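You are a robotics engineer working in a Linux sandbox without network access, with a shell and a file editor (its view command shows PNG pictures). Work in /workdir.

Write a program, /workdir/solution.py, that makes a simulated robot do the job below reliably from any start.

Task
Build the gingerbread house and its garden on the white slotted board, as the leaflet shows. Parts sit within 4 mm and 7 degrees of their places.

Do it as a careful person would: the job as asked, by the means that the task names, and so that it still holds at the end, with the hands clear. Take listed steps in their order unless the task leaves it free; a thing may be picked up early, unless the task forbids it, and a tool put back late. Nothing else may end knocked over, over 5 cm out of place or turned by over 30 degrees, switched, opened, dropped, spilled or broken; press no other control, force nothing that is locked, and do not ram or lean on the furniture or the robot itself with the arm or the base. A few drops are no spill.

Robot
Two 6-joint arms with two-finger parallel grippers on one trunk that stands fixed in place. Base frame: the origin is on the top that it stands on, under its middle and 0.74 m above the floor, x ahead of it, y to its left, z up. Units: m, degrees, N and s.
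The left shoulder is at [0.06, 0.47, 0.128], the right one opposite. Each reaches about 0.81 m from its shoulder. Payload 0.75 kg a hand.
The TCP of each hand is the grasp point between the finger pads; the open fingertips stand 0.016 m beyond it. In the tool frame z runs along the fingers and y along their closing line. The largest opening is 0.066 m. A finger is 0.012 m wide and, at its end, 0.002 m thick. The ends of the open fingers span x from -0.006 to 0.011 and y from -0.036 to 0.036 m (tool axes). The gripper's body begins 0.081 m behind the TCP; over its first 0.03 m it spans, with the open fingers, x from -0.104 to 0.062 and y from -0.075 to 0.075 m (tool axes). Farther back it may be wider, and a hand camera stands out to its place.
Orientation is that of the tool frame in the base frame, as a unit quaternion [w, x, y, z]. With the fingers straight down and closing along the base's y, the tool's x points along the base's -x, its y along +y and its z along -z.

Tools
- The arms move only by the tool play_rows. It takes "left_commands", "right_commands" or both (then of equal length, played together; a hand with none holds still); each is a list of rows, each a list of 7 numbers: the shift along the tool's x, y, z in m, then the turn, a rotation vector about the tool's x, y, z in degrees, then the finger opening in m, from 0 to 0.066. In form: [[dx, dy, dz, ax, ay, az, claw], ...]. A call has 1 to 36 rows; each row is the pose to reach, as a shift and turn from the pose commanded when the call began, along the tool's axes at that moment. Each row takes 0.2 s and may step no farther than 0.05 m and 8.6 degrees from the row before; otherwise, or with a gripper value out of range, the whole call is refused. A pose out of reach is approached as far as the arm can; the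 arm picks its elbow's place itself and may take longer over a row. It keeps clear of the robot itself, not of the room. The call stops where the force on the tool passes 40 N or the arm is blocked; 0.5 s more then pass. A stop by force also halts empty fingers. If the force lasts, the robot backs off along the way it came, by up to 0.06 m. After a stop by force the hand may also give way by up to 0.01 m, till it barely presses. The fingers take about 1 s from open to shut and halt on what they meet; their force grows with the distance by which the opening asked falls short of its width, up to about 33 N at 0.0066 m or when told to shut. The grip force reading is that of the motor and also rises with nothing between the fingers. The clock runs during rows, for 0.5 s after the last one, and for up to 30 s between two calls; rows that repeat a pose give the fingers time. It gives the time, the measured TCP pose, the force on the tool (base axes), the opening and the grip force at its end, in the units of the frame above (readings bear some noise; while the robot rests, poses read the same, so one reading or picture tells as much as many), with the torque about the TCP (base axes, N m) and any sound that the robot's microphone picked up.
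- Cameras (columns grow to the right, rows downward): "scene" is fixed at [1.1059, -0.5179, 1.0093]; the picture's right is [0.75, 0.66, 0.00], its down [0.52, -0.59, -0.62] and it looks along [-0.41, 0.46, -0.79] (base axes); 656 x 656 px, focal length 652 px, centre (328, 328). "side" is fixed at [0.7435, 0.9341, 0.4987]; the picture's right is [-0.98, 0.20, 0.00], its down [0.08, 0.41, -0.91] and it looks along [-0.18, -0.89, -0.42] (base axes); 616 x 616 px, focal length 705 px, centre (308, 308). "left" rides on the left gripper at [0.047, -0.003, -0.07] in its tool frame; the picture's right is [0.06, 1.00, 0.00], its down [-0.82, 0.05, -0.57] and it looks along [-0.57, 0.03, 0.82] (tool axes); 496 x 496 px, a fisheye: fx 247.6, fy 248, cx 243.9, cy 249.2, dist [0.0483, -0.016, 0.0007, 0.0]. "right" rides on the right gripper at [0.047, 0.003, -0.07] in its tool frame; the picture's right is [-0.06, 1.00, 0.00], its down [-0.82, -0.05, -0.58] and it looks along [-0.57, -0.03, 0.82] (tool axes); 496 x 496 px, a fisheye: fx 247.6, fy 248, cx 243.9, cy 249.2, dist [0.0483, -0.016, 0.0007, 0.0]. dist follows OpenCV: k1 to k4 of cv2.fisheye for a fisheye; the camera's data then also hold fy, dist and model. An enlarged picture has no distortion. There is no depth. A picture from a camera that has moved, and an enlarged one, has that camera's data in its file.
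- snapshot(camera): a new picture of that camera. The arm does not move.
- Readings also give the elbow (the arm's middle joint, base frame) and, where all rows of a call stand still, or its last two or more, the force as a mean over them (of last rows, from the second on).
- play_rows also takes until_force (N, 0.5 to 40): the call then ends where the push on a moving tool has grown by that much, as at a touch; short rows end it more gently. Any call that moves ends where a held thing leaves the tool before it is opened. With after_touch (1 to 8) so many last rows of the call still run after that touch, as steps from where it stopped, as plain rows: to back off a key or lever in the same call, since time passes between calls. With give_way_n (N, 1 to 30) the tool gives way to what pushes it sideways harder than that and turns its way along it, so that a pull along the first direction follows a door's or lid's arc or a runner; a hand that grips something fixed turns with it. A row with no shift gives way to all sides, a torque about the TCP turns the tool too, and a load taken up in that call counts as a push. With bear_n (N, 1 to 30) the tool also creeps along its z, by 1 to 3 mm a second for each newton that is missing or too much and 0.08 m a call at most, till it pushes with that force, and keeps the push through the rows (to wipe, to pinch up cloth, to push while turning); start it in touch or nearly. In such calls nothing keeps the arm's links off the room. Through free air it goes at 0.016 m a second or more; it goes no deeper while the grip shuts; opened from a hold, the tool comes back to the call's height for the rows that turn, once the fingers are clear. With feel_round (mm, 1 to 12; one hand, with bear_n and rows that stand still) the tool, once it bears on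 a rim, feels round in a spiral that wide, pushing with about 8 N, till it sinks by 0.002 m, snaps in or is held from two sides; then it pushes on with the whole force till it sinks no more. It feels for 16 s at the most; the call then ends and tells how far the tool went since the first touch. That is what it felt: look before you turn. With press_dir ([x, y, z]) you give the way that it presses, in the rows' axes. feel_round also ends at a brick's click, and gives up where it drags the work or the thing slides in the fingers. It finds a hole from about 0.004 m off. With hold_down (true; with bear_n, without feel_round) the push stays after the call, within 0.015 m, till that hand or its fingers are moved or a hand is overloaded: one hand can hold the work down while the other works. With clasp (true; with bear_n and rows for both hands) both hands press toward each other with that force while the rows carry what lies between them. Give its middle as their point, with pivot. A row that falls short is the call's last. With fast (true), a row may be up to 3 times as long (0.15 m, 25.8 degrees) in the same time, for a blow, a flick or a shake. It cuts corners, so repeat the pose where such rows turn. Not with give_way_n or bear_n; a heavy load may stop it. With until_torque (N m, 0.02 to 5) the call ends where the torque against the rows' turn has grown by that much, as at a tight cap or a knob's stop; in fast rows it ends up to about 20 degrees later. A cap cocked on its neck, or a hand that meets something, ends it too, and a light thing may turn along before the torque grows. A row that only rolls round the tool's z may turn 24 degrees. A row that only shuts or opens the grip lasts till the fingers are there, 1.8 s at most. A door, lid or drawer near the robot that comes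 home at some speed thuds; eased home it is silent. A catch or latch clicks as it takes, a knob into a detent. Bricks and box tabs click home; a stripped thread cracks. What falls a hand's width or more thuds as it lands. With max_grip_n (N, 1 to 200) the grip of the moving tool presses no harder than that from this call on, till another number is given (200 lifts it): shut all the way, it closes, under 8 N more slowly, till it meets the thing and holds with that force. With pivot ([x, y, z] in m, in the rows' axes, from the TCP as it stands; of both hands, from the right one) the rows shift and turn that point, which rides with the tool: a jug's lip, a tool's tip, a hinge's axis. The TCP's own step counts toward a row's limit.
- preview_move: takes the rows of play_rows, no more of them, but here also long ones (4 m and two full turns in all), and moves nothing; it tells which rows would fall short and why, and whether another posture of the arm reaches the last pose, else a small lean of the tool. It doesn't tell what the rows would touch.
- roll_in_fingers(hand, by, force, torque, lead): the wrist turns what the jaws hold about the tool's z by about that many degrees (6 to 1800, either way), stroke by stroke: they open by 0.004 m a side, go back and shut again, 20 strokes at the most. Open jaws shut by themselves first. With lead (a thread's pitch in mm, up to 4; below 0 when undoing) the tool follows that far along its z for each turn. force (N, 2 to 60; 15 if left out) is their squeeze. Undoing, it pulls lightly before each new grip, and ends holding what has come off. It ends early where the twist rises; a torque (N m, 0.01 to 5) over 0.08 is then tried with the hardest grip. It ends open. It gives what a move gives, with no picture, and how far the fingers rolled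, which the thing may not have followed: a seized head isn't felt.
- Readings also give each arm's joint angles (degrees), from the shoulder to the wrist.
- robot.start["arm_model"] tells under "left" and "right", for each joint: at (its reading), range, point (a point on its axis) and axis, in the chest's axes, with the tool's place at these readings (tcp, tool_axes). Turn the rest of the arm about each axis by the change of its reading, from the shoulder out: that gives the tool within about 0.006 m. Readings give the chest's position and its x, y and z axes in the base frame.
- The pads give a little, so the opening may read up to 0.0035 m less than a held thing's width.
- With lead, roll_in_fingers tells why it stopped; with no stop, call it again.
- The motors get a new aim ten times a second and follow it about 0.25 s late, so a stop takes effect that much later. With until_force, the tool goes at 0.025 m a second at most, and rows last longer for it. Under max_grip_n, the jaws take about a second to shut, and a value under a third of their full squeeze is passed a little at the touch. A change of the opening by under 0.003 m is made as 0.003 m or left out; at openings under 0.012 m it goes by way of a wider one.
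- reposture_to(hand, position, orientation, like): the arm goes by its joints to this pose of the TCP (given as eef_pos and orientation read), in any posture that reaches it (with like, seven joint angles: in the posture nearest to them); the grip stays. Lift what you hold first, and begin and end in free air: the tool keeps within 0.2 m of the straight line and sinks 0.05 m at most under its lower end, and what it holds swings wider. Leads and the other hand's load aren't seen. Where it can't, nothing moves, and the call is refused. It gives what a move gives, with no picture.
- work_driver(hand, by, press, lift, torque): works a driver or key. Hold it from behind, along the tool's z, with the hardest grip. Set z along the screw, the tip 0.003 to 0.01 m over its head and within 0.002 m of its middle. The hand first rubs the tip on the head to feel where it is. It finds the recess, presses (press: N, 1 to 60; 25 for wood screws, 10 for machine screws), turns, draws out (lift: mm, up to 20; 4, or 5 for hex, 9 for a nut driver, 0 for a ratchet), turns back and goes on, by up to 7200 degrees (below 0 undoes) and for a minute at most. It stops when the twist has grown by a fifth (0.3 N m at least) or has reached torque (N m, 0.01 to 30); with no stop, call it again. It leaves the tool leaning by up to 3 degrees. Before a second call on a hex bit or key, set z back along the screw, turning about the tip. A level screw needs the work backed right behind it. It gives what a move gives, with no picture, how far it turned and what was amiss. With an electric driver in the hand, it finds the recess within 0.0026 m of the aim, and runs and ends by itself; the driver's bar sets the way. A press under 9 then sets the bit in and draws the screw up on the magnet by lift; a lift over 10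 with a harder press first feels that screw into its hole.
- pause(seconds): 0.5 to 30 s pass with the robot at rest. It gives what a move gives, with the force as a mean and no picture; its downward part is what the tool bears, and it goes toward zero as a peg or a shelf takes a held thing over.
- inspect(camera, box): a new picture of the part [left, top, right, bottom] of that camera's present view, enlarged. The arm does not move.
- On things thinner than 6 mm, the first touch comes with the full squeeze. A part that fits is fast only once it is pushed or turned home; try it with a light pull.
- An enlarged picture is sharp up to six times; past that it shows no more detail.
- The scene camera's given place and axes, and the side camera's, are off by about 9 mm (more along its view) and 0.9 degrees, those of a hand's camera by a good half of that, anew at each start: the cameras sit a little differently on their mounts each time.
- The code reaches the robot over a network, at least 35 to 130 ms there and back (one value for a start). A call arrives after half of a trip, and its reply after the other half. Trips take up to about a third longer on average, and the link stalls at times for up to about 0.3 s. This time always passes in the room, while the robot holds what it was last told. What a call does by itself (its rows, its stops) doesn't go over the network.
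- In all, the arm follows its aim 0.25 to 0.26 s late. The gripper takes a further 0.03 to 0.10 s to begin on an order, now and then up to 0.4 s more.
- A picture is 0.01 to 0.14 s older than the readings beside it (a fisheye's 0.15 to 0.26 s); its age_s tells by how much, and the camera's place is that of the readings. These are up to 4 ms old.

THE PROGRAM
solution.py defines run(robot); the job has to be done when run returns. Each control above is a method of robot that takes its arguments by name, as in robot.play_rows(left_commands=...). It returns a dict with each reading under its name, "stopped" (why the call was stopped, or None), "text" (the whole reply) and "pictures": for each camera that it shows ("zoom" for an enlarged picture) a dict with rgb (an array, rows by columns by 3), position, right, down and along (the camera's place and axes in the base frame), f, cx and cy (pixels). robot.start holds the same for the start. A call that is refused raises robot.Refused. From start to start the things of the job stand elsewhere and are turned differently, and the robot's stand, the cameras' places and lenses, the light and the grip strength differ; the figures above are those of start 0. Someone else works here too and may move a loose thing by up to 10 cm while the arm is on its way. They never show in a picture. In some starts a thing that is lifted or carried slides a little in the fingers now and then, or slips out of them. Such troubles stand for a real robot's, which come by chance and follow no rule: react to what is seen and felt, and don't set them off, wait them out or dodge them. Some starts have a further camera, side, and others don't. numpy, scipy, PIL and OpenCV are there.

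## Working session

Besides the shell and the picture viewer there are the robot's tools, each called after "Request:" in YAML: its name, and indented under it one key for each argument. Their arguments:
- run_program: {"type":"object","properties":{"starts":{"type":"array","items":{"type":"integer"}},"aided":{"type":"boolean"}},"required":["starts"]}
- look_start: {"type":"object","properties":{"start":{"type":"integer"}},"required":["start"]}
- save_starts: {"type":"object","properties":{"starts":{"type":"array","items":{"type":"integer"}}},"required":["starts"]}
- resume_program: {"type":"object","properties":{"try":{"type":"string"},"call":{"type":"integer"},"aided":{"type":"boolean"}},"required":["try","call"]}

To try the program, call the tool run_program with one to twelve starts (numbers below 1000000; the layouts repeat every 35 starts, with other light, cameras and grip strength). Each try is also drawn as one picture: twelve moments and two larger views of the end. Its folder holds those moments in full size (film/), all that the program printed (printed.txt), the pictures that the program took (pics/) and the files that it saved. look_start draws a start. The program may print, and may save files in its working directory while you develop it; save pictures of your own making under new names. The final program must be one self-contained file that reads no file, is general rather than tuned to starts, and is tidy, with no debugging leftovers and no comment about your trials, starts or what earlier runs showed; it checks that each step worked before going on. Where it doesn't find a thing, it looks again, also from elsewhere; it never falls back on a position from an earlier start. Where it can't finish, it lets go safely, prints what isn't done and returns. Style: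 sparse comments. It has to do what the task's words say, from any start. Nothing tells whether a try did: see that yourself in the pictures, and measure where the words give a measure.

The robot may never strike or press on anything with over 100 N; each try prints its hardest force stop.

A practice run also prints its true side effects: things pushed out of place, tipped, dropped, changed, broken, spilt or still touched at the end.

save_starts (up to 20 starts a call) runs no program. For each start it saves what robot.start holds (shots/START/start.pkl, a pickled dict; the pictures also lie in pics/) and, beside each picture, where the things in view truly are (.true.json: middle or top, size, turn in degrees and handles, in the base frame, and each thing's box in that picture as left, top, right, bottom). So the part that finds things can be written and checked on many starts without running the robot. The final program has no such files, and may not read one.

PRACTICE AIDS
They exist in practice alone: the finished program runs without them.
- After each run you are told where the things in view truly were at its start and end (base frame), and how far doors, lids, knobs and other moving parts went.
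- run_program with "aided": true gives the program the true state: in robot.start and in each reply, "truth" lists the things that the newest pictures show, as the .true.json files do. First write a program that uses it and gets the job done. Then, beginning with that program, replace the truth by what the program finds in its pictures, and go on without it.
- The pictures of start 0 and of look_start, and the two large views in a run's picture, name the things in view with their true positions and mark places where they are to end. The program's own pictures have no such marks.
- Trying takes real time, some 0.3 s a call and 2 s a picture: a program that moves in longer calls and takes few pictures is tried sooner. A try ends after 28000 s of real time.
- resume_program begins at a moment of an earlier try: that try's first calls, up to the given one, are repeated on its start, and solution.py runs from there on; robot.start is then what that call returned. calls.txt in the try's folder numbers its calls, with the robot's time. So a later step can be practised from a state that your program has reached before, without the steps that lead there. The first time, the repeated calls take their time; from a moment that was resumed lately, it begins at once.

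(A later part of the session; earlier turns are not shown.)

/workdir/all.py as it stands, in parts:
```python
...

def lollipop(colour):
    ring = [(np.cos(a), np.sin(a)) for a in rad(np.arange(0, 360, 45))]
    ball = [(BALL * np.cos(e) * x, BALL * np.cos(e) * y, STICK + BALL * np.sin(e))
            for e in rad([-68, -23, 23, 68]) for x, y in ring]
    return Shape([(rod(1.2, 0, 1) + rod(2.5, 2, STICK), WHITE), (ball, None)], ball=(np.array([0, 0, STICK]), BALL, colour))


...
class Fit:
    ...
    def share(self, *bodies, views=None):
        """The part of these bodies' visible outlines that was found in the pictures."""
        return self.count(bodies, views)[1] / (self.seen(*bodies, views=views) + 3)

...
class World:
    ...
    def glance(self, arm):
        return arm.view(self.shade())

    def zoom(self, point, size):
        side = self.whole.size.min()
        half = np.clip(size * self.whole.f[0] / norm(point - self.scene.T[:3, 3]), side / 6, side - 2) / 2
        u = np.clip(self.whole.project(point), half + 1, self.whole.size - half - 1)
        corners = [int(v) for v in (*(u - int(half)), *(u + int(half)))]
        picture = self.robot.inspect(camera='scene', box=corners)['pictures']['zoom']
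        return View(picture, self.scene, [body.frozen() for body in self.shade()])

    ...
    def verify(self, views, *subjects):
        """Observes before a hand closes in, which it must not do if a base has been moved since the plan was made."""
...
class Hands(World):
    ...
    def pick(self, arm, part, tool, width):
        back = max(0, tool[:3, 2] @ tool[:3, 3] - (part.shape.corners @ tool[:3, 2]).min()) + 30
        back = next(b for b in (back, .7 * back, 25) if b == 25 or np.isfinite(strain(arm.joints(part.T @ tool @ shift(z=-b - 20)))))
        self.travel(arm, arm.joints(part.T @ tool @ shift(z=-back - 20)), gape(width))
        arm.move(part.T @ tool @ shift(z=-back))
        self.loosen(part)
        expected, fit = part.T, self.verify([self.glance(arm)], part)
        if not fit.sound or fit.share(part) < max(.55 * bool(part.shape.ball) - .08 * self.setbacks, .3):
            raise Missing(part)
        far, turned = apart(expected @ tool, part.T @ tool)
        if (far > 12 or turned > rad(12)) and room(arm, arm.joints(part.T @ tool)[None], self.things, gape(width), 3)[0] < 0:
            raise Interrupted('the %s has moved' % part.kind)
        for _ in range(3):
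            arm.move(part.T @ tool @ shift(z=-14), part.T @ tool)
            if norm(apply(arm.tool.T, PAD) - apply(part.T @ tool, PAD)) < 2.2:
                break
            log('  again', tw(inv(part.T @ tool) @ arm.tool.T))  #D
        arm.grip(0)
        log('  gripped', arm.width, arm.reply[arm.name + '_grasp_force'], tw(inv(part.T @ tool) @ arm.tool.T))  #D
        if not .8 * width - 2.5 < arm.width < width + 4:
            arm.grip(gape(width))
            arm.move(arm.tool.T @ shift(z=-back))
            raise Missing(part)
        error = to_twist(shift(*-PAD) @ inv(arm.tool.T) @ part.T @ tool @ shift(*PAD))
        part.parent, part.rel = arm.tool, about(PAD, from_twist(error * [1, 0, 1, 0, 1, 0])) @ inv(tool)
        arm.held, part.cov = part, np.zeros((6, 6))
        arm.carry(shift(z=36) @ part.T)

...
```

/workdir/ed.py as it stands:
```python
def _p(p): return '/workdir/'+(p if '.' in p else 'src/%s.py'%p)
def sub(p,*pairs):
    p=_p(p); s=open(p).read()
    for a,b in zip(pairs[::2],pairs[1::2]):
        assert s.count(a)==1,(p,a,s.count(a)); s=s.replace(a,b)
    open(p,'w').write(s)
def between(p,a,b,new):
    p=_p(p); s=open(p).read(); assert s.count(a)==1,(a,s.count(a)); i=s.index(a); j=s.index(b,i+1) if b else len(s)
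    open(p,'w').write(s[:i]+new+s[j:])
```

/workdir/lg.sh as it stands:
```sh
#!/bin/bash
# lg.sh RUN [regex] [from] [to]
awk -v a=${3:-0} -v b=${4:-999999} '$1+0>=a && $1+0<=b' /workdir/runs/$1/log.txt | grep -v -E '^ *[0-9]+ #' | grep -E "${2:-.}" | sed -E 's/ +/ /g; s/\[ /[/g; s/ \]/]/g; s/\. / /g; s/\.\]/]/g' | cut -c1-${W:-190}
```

View /workdir/v/a.png

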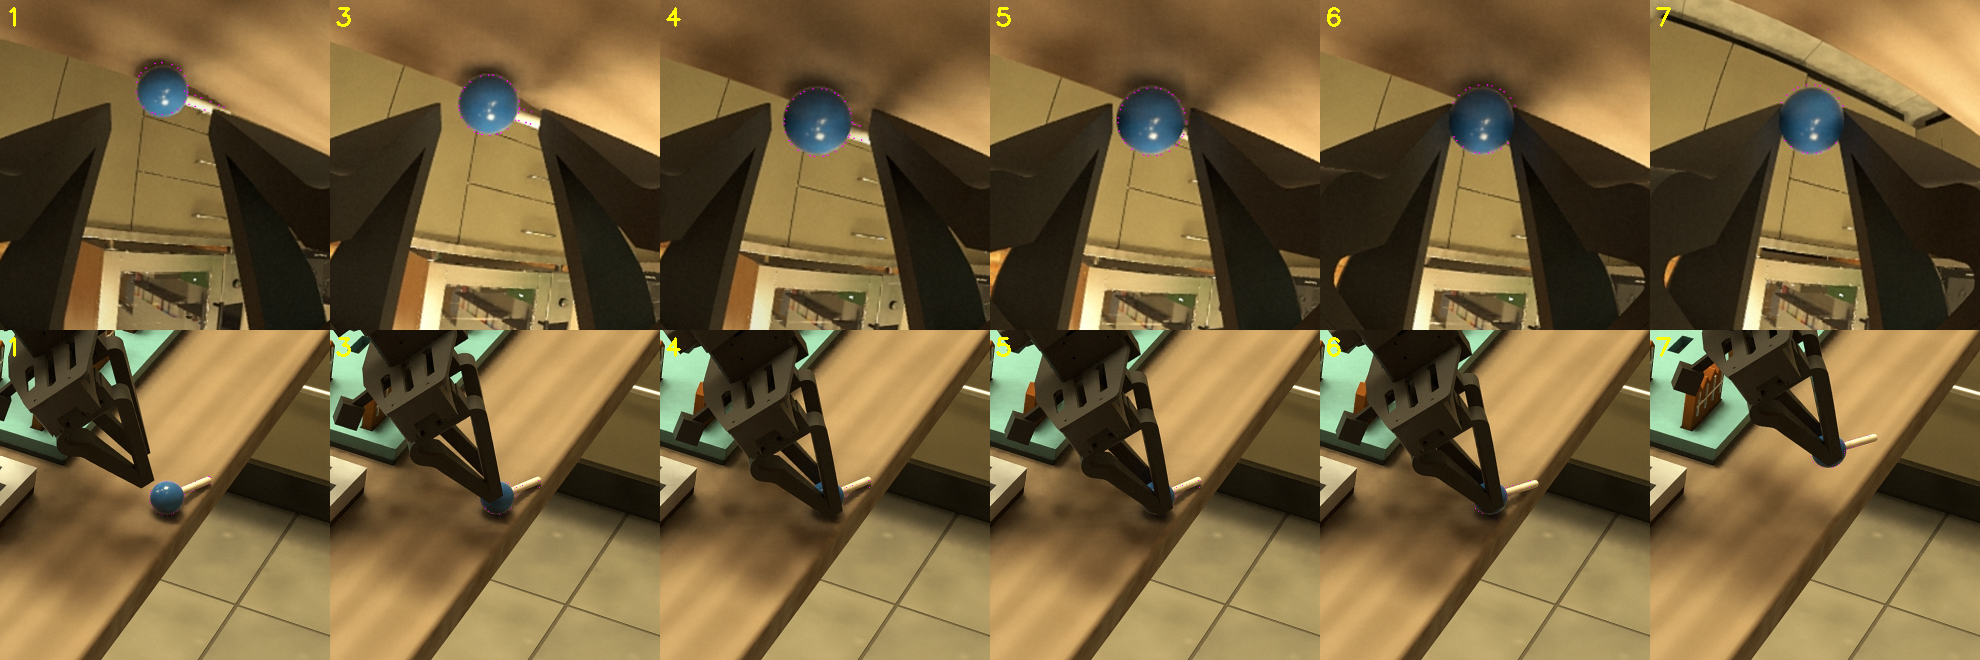

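```bash
cd /workdir && cat > p.py <<'EOF'
from ed import *
sub('g_hands',"""        expected, fit = part.T, self.verify([self.glance(arm)], part)
        if not fit.sound or fit.share(part) < max(.55 * bool(part.shape.ball) - .08 * self.setbacks, .3):
""","""        expected, near = part.T, [self.glance(arm)]
        fit = self.verify(near + [self.zoom(part.centre, 170)] if part.shape.ball else near, part)
        if not fit.sound or fit.share(part, views=near) < max(.55 * bool(part.shape.ball) - .08 * self.setbacks, .3):
""")
EOF
python3 p.py; W=170 ./lg.sh 030_start233 'FETCH|ASIDE|gripped|observe|above|touched|pressed|wiggled|TROUBLE|RESULT|display' 1680 2120 | sed 's/lollipop//' | head -90
```

```text
1686 FETCH blue  inf 11.39 [-0.35 0 49.53] tilt 10.00
1686 ASIDE blue  11.39 garden rack [439.48 414.95 35.85] tilt 70.00 [1.82 -0.49 50.82]
1696 observe h share 0.92 521 | blue  0.96/78 [0.4 1.5 0.2 0.4 0.6 -0.3] rec 90
1698 gripped 17.80 32.80 [-1.1 -0.2 -0.2 0.3 0.1 -0]
1713 observe hs share 0.88 2486 | tool 0.00/0 [1.4 -1.4 -0.6 -0.1 0.1 -0.2] | blue  0.88/140 [-0.1 -0.6 0.3 -0.8 -0.4 0.3] rec 91
1717 above [0 0] [0.84 -0.3 19.02] [-0.2 -0.1 -0.1]
1718 touched [1.13 0.15 11.24] [1.1, 0.4, 1.7]
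1721 pressed -4 [1.42 -0.34 -0.36] [-1.8, 0.8, 6.8]
1729 observe hs share 0.88 2631 | blue  0.85/115 [-1.5 0.5 -0.2 0.2 1.9 0.4] rec 92
1729 RESULT blue  [-1.5 0.5 -0.2 0.2 1.9 0.4] 0
1730 FETCH blue  0.37 inf [-0.66 -0.18 49.62] tilt 20.00
1740 observe h share 0.91 675 | blue  0.88/47 [1.9 0.1 -0.4 0.5 -2.3 0.1] rec 93
1743 gripped 18.90 33.30 [-0.5 -1 1.5 0.1 -0.1 0]
1759 observe hs share 0.87 1628 | blue  0.56/108 [-3.7 -3.4 -2.9 -2.8 0.3 0] rec 94
1763 above [0 0] [0.85 0.42 16.36] [0.1 -0 0.1]
1765 touched [0.73 1.2 9.06] [-0.2, -1.2, 4.7]
1767 pressed -4 [-0.68 4.37 8.77] [-1.2, 1.4, 16.1]
1776 wiggled [-1.19 3.54 8.2] [-0.3, 1.5, 15.1]
1789 observe hs share 0.84 1633 ground 0.86 wider 1 1 3 | blue  0.44/110 [0.7 -3.5 -0 -3.6 -1.8 0.2] rec 95
1789 display 3.53 57.00 0.32
1809 observe hs share 0.79 1689 ground 0.81 wider 1 1 3 | blue  0.41/121 [-0.1 -3.5 0.1 -3.4 -0.9 1.6] rec 96
1819 observe h share 0.86 431 rec 97
1821 above [0 0] [0.4 0.78 15.89] [-0.1 -0.1 -0.1]
1824 touched [0.99 0.55 8.47] [-0.8, 1.2, 5.3]
1826 pressed -4 [-0.09 3.6 8.07] [0.9, -1.7, 15.8]
1834 wiggled [-2.09 7.46 6.74] [-0.3, 1.6, 9.3]
1850 observe hs share 0.85 1608 ground 0.87 wider 1 1 3 | blue  0.41/106 [2.1 -7.9 1.7 -8.6 -2.4 0.9] rec 98
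1850 display 8.33 53.00 0.27
1863 observe hs share 0.79 1599 ground 0.80 wider 1 1 3 | blue  0.46/116 [1.2 -8.4 0.1 -9 -2.7 1.2] rec 99
1880 observe hs share 0.86 1612 ground 0.87 wider 1 1 3 | blue  0.48/116 [1.3 0.1 1.8 0.4 0.2 1.2] rec 100
1886 above [-0 0] [-0.12 0.26 16.33] [0.1 -0.2 -0.1]
1888 touched [-2.05 -1.09 8.83] [-2.1, 2.9, 3.1]
1890 pressed -4 [-3.7 5.01 6.99] [0.1, -0.7, 12.6]
1897 wiggled [0.39 3.72 7.04] [-2.3, 3.9, 11.8]
1907 observe hs share 0.87 1628 | blue  0.52/107 [1.5 -6 1.7 -6.4 -1.5 1] rec 101
1911 above [-0 -0] [0.06 0.18 16.12] [-0.2 0.2 0.2]
1913 touched [-0.26 0.66 9.01] [0.0, -1.2, 3.6]
1915 pressed -4 [-0.71 5 8.35] [-0.9, -0.5, 12.6]
1923 wiggled [-0.17 5.04 8.14] [-1.1, 2.8, 14.1]
1937 observe hs share 0.85 1606 ground 0.86 wider 1 1 3 | blue  0.50/111 [-0.2 -4.1 0.5 -4.6 -0.1 0.7] rec 102
1937 display 4.14 58.00 0.39
1947 observe hs share 0.81 1460 | blue  0.54/111 [-0.6 -3.8 1.1 -4.1 1 0.1] rec 103
1953 observe h share 0.90 425 rec 104
1955 above [-0 -0] [-0.36 -0.66 16.12] [-0 0 0]
1957 touched [-0.42 0.32 9.31] [0.6, -0.1, 5.1]
1960 pressed -4 [-0.42 5.13 9.15] [-2.1, 4.0, 13.2]
1964 TROUBLE step Awkward('the blue  does not go in') call 569 at ['step', 'fit_in']
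1974 observe s share 0.83 861 rec 105
1979 observe ssss share 0.92 4957 rec 106
1995 observe hs share 0.84 1498 ground 0.82 wider 1 20 3 | blue  0.86/106 [5.1 -1 3.8 -0.1 0 -7.6] rec 107
2010 observe hs share 0.79 1592 ground 0.85 wider 1 1 3 | blue  0.07/130 [-0.3 -9.3 1.7 -10.1 0.5 -0.1] rec 108
2010 TROUBLE step Missing(<<run_path>.Body object at 0x7fe9c6798f50>) blue  call 586 at ['recover', 'stow', 'lay', 'release']
2019 observe s share 0.83 855 rec 109
2024 observe ssss share 0.92 4949 rec 110
2028 observe h share 0.85 571 rec 111
2032 observe h share 0.72 366 rec 112
2070 FETCH blue  inf 10.79 [-0.35 0 49.53] tilt 10.00
2070 ASIDE blue  10.79 garden rack [446.84 489.24 35.85] tilt 60.00 [1.67 0.45 50.5]
2078 observe h share 0.98 179 | blue  0.96/79 [2.9 0 -0.8 -0.5 -2.3 0.2] rec 114
2082 gripped 18.90 33.40 [0.7 -0.1 1.2 -0.2 0 0.2]
2099 observe hs share 0.89 1639 | blue  0.85/119 [-1.5 1.6 0.7 1.5 0 -1.1] rec 115
2102 above [0 0] [0.5 0.14 18.53] [0.3 0.1 -0.2]
2104 touched [0.32 0.29 11.62] [1.3, -1.3, 3.1]
2106 pressed -4 [0.87 -0.17 -1.14] [-1.8, -1.2, 5.8]
2115 observe hs share 0.90 1704 | blue  0.87/112 [0.2 -0.8 -0.3 -0.5 -0.3 0.2] rec 116
2115 RESULT blue  [0.2 -0.8 -0.3 -0.5 -0.3 0.2] 0
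2117 FETCH blue  0.95 inf [-0.59 -0.34 49.62] tilt 20.00
```

```bash
cd /workdir && ls && wc -l src/*.py
```

```text
all.py
armdata.pkl
build.py
colours.npy
cpinfo.py
cps
crop.py
dev.py
e1.py
e2.py
e3.py
e4.py
ed.py
endv.py
feas.py
fric.pkl
geo1
geo2
geo3
handeye.pkl
lagfit.py
lf.sh
lg.sh
lib0.py
log.txt
map.py
mock.py
mont.py
p.py
pics
rect.py
rect2.py
rect3.py
runs
shots
show.py
sim.py
simall.sh
solution.py
src
src_bak1
src_bak10
src_bak2
src_bak3
src_bak4
src_bak5
src_bak6
src_bak7
src_bak8
src_bak9
start0
t1.py
t10.py
t11.py
t12.py
t13.py
t14.py
t15.py
t16.py
t17.py
t18.py
t19.py
t2.py
t20.py
t21.py
t22.py
t23.py
t24.py
t25.py
t26.py
t27.py
t28.py
t29.py
t3.py
t30.py
t31.py
t32.py
t33.py
t34.py
t35.py
t36.py
t37.py
t38.py
t39.py
t4.py
t40.py
t41.py
t42.py
t43.py
t44.py
t45.py
t46.py
t47.py
t48.py
t49.py
t5.py
t50.py
t51.py
t52.py
t53.py
t54.py
t55.py
t56.py
t57.py
t58.py
t6.py
t7.py
t8.py
t9.py
top.py
truth.py
unused.py
v
world0.pkl
world10.pkl
world3.pkl
world7.pkl
x1.py
x2.py
x3.py
x4.py
x5.py
x6.py
x7.py
x8.py
   345 src/a_geom.py
   360 src/b_vision.py
   144 src/c_find.py
   265 src/d_arm.py
   185 src/e_plan.py
   374 src/f_world.py
   349 src/g_hands.py
   196 src/h_push.py
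   297 src/i_job.py
  2515 total
```

```bash
cd /workdir && cat src/f_world.py
```

```text
# ---------------------------------------------------------------- the table and what is on it

class World:
    """Keeps track of all things, and moves the arms among them."""

    def __init__(self, robot):
        self.robot, self.things, self.lost, self.table = robot, [], [], Body('table', np.eye(4))
        self.rng, self.setbacks, self.lanes = np.random.default_rng(0), 0, []
        self.arms = {name: Arm(robot, name) for name in ('right', 'left')}
        self.scene = Body('camera', camera_pose(robot.start['pictures']['scene']))
        self.scene.doubt(6, 6, 9, .7, .7, .7)
        self.whole = View(robot.start['pictures']['scene'], self.scene)

    def named(self, *kinds):
        return [b for b in self.things if b.kind in kinds]

    def others(self, *bodies):
        return [b for b in self.things if b not in bodies]

    def whim(self, count):
        """Random costs that lead to other plans after a setback."""
        return self.rng.random(count) * min(self.setbacks, 3)

    def shade(self):
        return [b for arm in self.arms.values() for b in arm.fingers + arm.palm[1:] + arm.links]

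    def overview(self):
        picture = self.robot.snapshot(camera='scene')['pictures']['scene']
        return View(picture, self.scene, [body.frozen() for body in self.shade()])

    def glance(self, arm):
        return arm.view(self.shade())

    def zoom(self, point, size):
        side = self.whole.size.min()
        half = np.clip(size * self.whole.f[0] / norm(point - self.scene.T[:3, 3]), side / 6, side - 2) / 2
        u = np.clip(self.whole.project(point), half + 1, self.whole.size - half - 1)
        corners = [int(v) for v in (*(u - int(half)), *(u + int(half)))]
        picture = self.robot.inspect(camera='scene', box=corners)['pictures']['zoom']
        return View(picture, self.scene, [body.frozen() for body in self.shade()])

    def riders(self, body):
        return [b for b in self.things if body in b.line()]

    def track(self, fit):
        """Follows the bases that the fixed camera shows away from their places; tells if there were any."""
        views, moved = [v for v in fit.views if v.camera is self.scene], False
        for base in self.named(*BASES) if views else ():
            group = self.riders(base)
            share = fit.share(*group, views=views)
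            if fit.seen(*group, views=views) > 80 and share < .56:
                trial = Fit(views, group, {base: spread(18, 18, 0, 0, 0, 4)}, self.things).search().refine()
                log('  track', base.kind, share, trial.share(*group), tw(inv(trial.start[0]) @ base.T))  #D
                if trial.share(*group) > max(share + .15, .5):
                    base.cov, moved = trial.covariance(base) + spread(1, 1, 0, 0, 0, .3), True
                else:
                    trial.undo()
                    moved |= share < .45 and self.locate(base, group, [self.overview()], .6)
        return moved

    def observe(self, views, *subjects, again=False):
        """Fits the arms, the bases and the subjects to these pictures, searching more widely for what fits badly."""
        arms = [a for a in self.arms.values() if any(v.camera is a.camera for v in views) or a.held in subjects]
        tools = {a.tool: a.uncertainty() for a in arms}
        steady = {body: body.cov + spread(.3, .3, 0, 0, 0, .06) for body in self.named(*BASES)}
        own = {body: steady.get(body, body.cov + spread(.2, .2, .2, .2, .2, .2)) for body in subjects}
        if any(v.camera is self.scene for v in views):
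            steady[self.scene] = self.scene.cov + spread(.2, .2, .2, .005, .005, .005)
        shown = [b for b in self.things if b.kind != 'leaflet' and (b in subjects or b.parent not in tools)]
        fixed = [b for b in shown if not set(b.line()) & set(subjects)]

        @functools.lru_cache(None)
        def fitted(wider, looser):
            free = {**steady, **{b: cov * wider for b, cov in tools.items()}, **{b: cov * looser for b, cov in own.items()}}
            fit = Fit(views, shown, free, self.things)
            fit.search([b for b in free if b not in subjects], fixed)
            for body in subjects:
                fit.search([body], self.riders(body))
                if body.shape.ball:
                    fit.aim(body, .25 * looser ** .3)
            fit.refine().undo()
            return fit

        def widen(merit, enough, toll):
            tried = {}
            for factor in (1, 5, 20):
                tried[factor] = merit(factor) - toll * len(tried)
                if merit(factor) > enough:
                    break
            return max(tried, key=tried.get)

        def ground(fit):
            return fit.agreement(*fixed if fit.seen(*fixed) > 60 else shown)

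        if not again and self.track(fitted(1, 1)):
            return self.observe(views, *subjects, again=True)
        if not again and self.scene not in steady and ground(fitted(1, 1)) < .55:
            # A hand's camera alone cannot tell whether the arm or a base is out of place.
            log('  doubt', ground(fitted(1, 1)))  #D
            self.observe([self.overview()])
            return self.observe(views, *subjects, again=True)
        wider = widen(lambda k: ground(fitted(k, 1)), .55, .05) if tools else 1
        looser = widen(lambda k: min([fitted(wider, k).agreement(*self.riders(b)) for b in subjects] + [1]), .52, .12)
        fit = fitted(wider, looser)
        fit.set(fit.x)
        fit.sound = min(fit.share(*shown), ground(fit)) > .42
        log('  observe', ''.join('h' if v.camera is not self.scene else 's' for v in views), 'share %.2f' % fit.share(*fit.shown), int(fit.seen(*shown)), *['ground', ground(fit), 'wider', wider, looser, fitted.cache_info().currsize] * (fitted.cache_info().currsize > 1),  #D
            *['| %s %.2f/%d %s' % (b.kind, fit.agreement(b), fit.seen(b), tw(inv(r) @ b.rel)) for b, r in zip(fit.free, fit.start) if b in subjects or apart(r, b.rel)[0] > 2],  #D
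            'rec', record(self, views, fit))  #D
        if not fit.sound:
            fit.undo()
            return fit
        for body, rel in zip(fit.free, fit.start):
            if body in subjects and fit.share(*self.riders(body)) < .3:
                body.rel = rel
            else:
                body.cov = fit.covariance(body)
        for arm in arms:
            arm.error_cov *= wider
            arm.learn(arm.tool.cov)
        return fit

    def verify(self, views, *subjects):
        """Observes before a hand closes in, which it must not do if a base has been moved since the plan was made."""
        expected = {base: base.T for base in self.named(*BASES)}
        fit = self.observe(views, *subjects)
        for base, T in expected.items():
            if apart(base.T, T)[0] > 12:
                raise Interrupted('the %s has been moved' % base.kind)
        return fit

    def tell_sides(self, chimney, views):
        """Turns the chimney's model by a quarter if its notch shows on the other sides."""
        support = []
        for _ in range(2):
            fit = Fit(views, [chimney], {chimney: spread(1, 1, 1, 2, 2, 2)}, self.things, spacing=1.5).refine()
            fit.undo()
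            support.append(fit.count([chimney])[2])
            chimney.rel = chimney.rel @ turn(2, np.pi / 2)
        chimney.rel = chimney.rel @ turn(2, np.pi / 2 if support[1] > support[0] else np.pi)
        log('  sides', support)  #D

    def travel(self, arm, goal, opening=None):
        """Brings the arm to a posture by a free way. The fingers close only on arrival, as something may stand between them."""
        opening = arm.opening if opening is None else opening
        way = route(arm, goal, self.others(arm.held), arm.width if arm.held else max(opening, arm.width))
        path = arm.timed(way, 26. if arm.held else 34.)
        arm.follow(path, [max(opening, arm.opening)] * (len(path) - 2) + [opening] * 2)
        if not arm.in_step and room(arm, arm.q[None], self.others(arm.held), arm.width, 20, arm.held)[0] > 12:
            arm.resync()

    def disengage(self, arm):
        """Draws the hand straight out of a tight spot, upward if it holds something."""
        heights = (0, 25, 50, 85)
        poses = np.array([shift(z=h) @ arm.tool.T if arm.held else arm.tool.T @ shift(z=-.6 * h) for h in heights])
        q = arm.joints(poses)
        free = np.where(np.isfinite(strain(q, rad(4))), room(arm, q, self.others(arm.held), arm.width, 6, arm.held), -9)
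        if free.argmax():
            arm.relax()
            arm.move(poses[free.argmax()])

    def withdraw(self, arm):
        rest = rad([35 * arm.side, -12, 100, 0, 85, 0])
        if np.abs(arm.q - rest).max() > rad(5):
            self.travel(arm, rest)

    def fellow(self, arm):
        return self.arms['right' if arm.side > 0 else 'left']

    def give_way(self, arm):
        self.withdraw(self.fellow(arm))

    def peer(self, arm, point, earlier=(), distance=300):
        """A picture of this point from the hand, from another side than the earlier pictures."""
        tool = np.array([turn(2, a) @ turn(1, t) @ DOWN for a in rad(np.arange(0, 360, 20)) for t in rad([-35, -20, -5, 10, 25])] * 2)
        camera = tool @ arm.camera.rel
        sight = camera[:, :3, :3] @ [0, -.4, .917]
        eye = point - sight * np.repeat([distance, 1.25 * distance], len(tool) // 2)[:, None]
        tool[:, :3, 3] = eye - camera[:, :3, 3]
        q = arm.joints(tool)
        cost = strain(q) + .3 * norm(q - arm.q, axis=1) + 3 * (1 + sight[:, 2])
        for view in earlier:
            cost += 8 * np.maximum(unit(eye - point) @ unit(view.camera.T[:3, 3] - point) - .7, 0)
        for i in np.argsort(cost)[:np.isfinite(cost).sum()]:
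            if room(arm, q[i:i + 1], self.others(arm.held), 66, 40, arm.held)[0] > 35:
                self.travel(arm, q[i], None if arm.held else 66)
                view = self.glance(arm)
                return [view.freeze()] if self.observe([view]).sound else []
        return []

    def nearest(self, point):
        return min(self.arms.values(), key=lambda arm: norm(arm.base[:2, 3] - point[:2]))

    def locate(self, base, group, views, enough=.45):
        """Looks all over the table for a base and what stands on it, and tells whether it was found."""
        known, best = self.others(*group), (enough, base.T)
        for T, _ in propose(base.kind, views, known, 3):
            for a in (0, np.pi)[:1 + (base.kind == 'board')]:
                base.T = T @ turn(2, a)
                fit = Fit(views, group, {base: spread(6, 6, 8, 1, 1, 2)}, known + group).search().refine()
                best = max(best, (fit.share(*group), shift(*base.T[:2, 3]) @ turn(2, yaw_of(base.T))), key=lambda b: b[0])
        base.T = best[1]
        log('base', base.kind, best[0], tw(base.T))  #D
        if best[0] > enough:
            base.doubt(8, 8, 0, 0, 0, 2)
        return best[0] > enough

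    def find_base(self, kind, views):
        base = Body(kind, np.eye(4))
        group = [base] + [Body(k, S, base) for k, S in RACK_SEATS.get(kind, ()) if k in TAB]
        if not self.named(kind) and self.locate(base, group, views):
            self.things += group

    def seats(self, base, kind):
        """The free places on a base that take this kind."""
        places = [S for k, S in RACK_SEATS.get(base.kind, STEPS) if k == kind or base.kind != 'board' and {k, kind} <= {*LOLLIPOPS}]
        return [S for S in places if all(apart(base.T @ S, b.T)[0] > 9 for b in self.things if b.parent is base)]

    def lodge(self, part):
        """Rests the part on the table if it lies about that low, or lets it ride on a base if that alone bears it."""
        part.attach(None)
        lowest = apply(part.T, part.shape.corners)[:, 2].min()
        for base in self.named(*BASES):
            if np.all(np.abs(apply(inv(base.T), part.centre)[:2]) < base.shape.high[:2] - 5) and lowest > 2.8:
                part.attach(base)
        if part.shape.ball:
            lowest = apply(part.T, part.shape.ball[0])[2] - BALL
        if part.parent is None and lowest < 4:
            part.T = shift(z=-lowest) @ part.T

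    def loosen(self, part):
        """Allows for how a part at rest may lean in its slot or have stirred."""
        if part.kind in TAB and part.T[2, 2] > .9:
            part.doubt(.7, .6, .4, 4, .7, .7, frame=part.T @ shift(z=5))
        else:
            middle = part.shape.ball[0] if part.shape.ball else part.shape.centre
            part.doubt(2, 2, .7, 3, 3, 4, frame=shift(*apply(part.T, middle)))

    def find(self, kind, views):
        def judged(T, known):
            part = Body(kind, T)
            self.loosen(part)
            if known:
                Fit(views, [part], {part: part.cov}, self.things + [part]).search().refine()
            for _ in range(2 - known):
                fit = Fit(views, [part], {part: spread(2, 2, 2, 4, 4, 4)}, self.things + [part]).refine()
            part.cov = fit.covariance(part)
            quality, aloft = colour_match(part, views, self.things), gaps(part.shape, part.T[None], self.things)[0]
            log('   ', kind, fit.share(part), quality, fit.seen(part), part.centre, np.degrees(np.arccos(part.T[2, 2] * .99999)), aloft, level=2)  #D
            doubts = .1 * max(aloft - 4, 0) + .3 * (sum(fit.seen(part, views=[v]) > 5 for v in views) < 2)
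            return fit.count([part])[1] / (fit.seen(part) + 15) + min(quality, .5) - doubts, part

        homes = [base.T @ S for base in self.named(*BASES) for S in self.seats(base, kind)]
        merit, part = max([judged(T, True) for T in homes + [b.T for b in self.lost if b.kind == kind]], key=lambda m: m[0])
        if merit < 1.1:
            merit, part = max([(merit, part)] + [judged(T, False) for T, _ in propose(kind, views, self.things)], key=lambda m: m[0])
        log('find', kind, merit, tw(part.T), np.degrees(np.arccos(part.T[2, 2] * .99999)))  #D
        if merit > .75:
            found = min([b for b in self.lost if b.kind == kind], key=lambda b: norm(b.centre - part.centre))
            found.T, found.cov = part.T, part.cov
            self.regain(found)

    def seek(self, point, parts, tries):
        """Looks for these lost parts near a point, from more and more sides."""
        arm, views = self.nearest(point), []
        for k in range(tries):
            kinds = [b.kind for b in parts if b in self.lost]
            if not kinds:
                break
            aside = 110 * (k > 1) * np.array([np.cos(2.4 * k), np.sin(2.4 * k), 0])
            views += self.peer(arm, point * [1, 1, 0] + aside, views)
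            if k:
                near = views + [self.zoom(point, 430)]
                for kind in kinds:
                    self.find(kind, near)
                log('  seek', point, [b.kind for b in self.lost], 'rec', record(self, near))  #D
        if views:
            self.withdraw(arm)

    def hunt(self, parts):
        """Seeks lost parts where they were last, where the fixed camera shows their colour, and round each base."""
        parts, visited = list(parts), []

        def visit(point, wanted):
            if all(norm((point - p)[:2]) > 60 for p in visited):
                visited.append(point)
                self.seek(point, wanted, 2)

        for part in parts:
            if part in self.lost:
                visit(part.centre, [b for b in parts if norm(b.centre - part.centre) < 250])
        for part in parts:
            for T, quality in propose(part.kind, [self.overview()], self.things) if part in self.lost else ():
                log('  glimpse', part.kind, quality, apply(T, part.shape.centre))  #D
                if part in self.lost and quality > .15:
                    visit(apply(T, part.shape.centre), [part])
        for part in parts:
            self.seek(part.centre, [part], 5)
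        for base in self.named(*BASES):
            visit(base.centre, parts)

    def lose(self, part):
        if part in self.things:
            part.attach(None)
            self.things.remove(part)
            self.lost.append(part)

    def regain(self, part):
        self.lost.remove(part)
        self.things.append(part)
        self.lodge(part)

    def audit(self, closer=()):
        """Looks the table over, and takes what is not in its place as lost."""
        views = [self.overview()]
        fit = self.observe(views)
        for base in self.named(*BASES):
            if fit.share(*self.riders(base)) < .55:
                base.doubt(20, 20, 0, 0, 0, 4)
                if self.observe(views, base).share(*self.riders(base)) < .5:
                    self.locate(base, self.riders(base), views)
        views += [*closer] + [self.zoom(b.centre + 15 * UP, 2.7 * b.shape.radius) for b in self.named(*BASES)]
        fit = self.observe(views)
        for part in fit.shown:
            held = any(arm.held is part for arm in self.arms.values())
            if part.kind not in BASES and not held and fit.seen(part) > 15 and fit.agreement(part) < .35:
                rel, expected = part.rel, part.T
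                self.loosen(part)
                share = self.observe(views, part).share(part)
                far, turned = astray(part, expected)
                log('  audit', part.kind, fit.agreement(part), fit.seen(part), share, colour_match(part, views, self.others(part)))  #D
                if share < .5 or far > 6 or turned > rad(12):
                    part.rel = rel
                    if fit.share(part) < .35 and colour_match(part, views, self.others(part)) < .15:
                        self.lose(part)

    def survey(self):
        """Clears the view, and finds the board, the racks, the leaflet and the loose parts."""
        for arm in self.arms.values():
            arm.resync()
            arm.follow(arm.timed([arm.q, np.r_[rad(35 * arm.side), arm.q[1:]]], 34.))
            self.withdraw(arm)
            for waist in (0, 20, 50, None):
                if arm.calibrate():
                    break
                if waist is None:
                    raise Failed('the fingertips are not to be seen')
                self.travel(arm, np.r_[rad(waist * arm.side), arm.q[1:]])
        views, given = [self.overview()], self.scene.T
        for kind in BASES[::-1]:
            self.find_base(kind, views)
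        self.observe(views)
        self.find_base('leaflet', views)
        for kind, arm in itertools.product(BASES, self.arms.values()):
            if not self.named(kind):
                self.find_base(kind, [self.overview()] + self.peer(arm, np.array([500, 200 * arm.side, 0]), distance=400))
                self.withdraw(arm)
        if len(self.named(*BASES)) < 3:
            raise Failed('the board or a rack is not to be found')
        views += [self.zoom(b.centre + 15 * UP, 2.5 * b.shape.radius) for b in self.named(*BASES)]
        self.scene.doubt(2, 2, 2, .1, .1, .1)
        for body in self.named(*BASES):
            body.doubt(2, 2, 0, 0, 0, .5)
        self.observe(views)
        # The pictures leave a shift and turn of everything over the table open; the camera's given pose settles it.
        weights = 1 / np.r_[5, 5, 8, rad([.5, .5, .5])]
        x, y, yaw = -np.linalg.lstsq(adjoint(inv(given))[:, [0, 1, 5]] * weights[:, None], to_twist(inv(given) @ self.scene.T) * weights, rcond=None)[0]
        for body in self.named(*BASES, 'leaflet') + [self.scene]:
            body.T = shift(x, y) @ turn(2, yaw) @ body.T
        self.lost = [Body(kind, self.named('house rack')[0].T @ shift(30)) for kind in ('roof', 'roof', 'chimney')]
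        self.lost += [Body(kind, self.named('garden rack')[0].T) for kind in LOLLIPOPS]
        self.hunt(self.lost)
```

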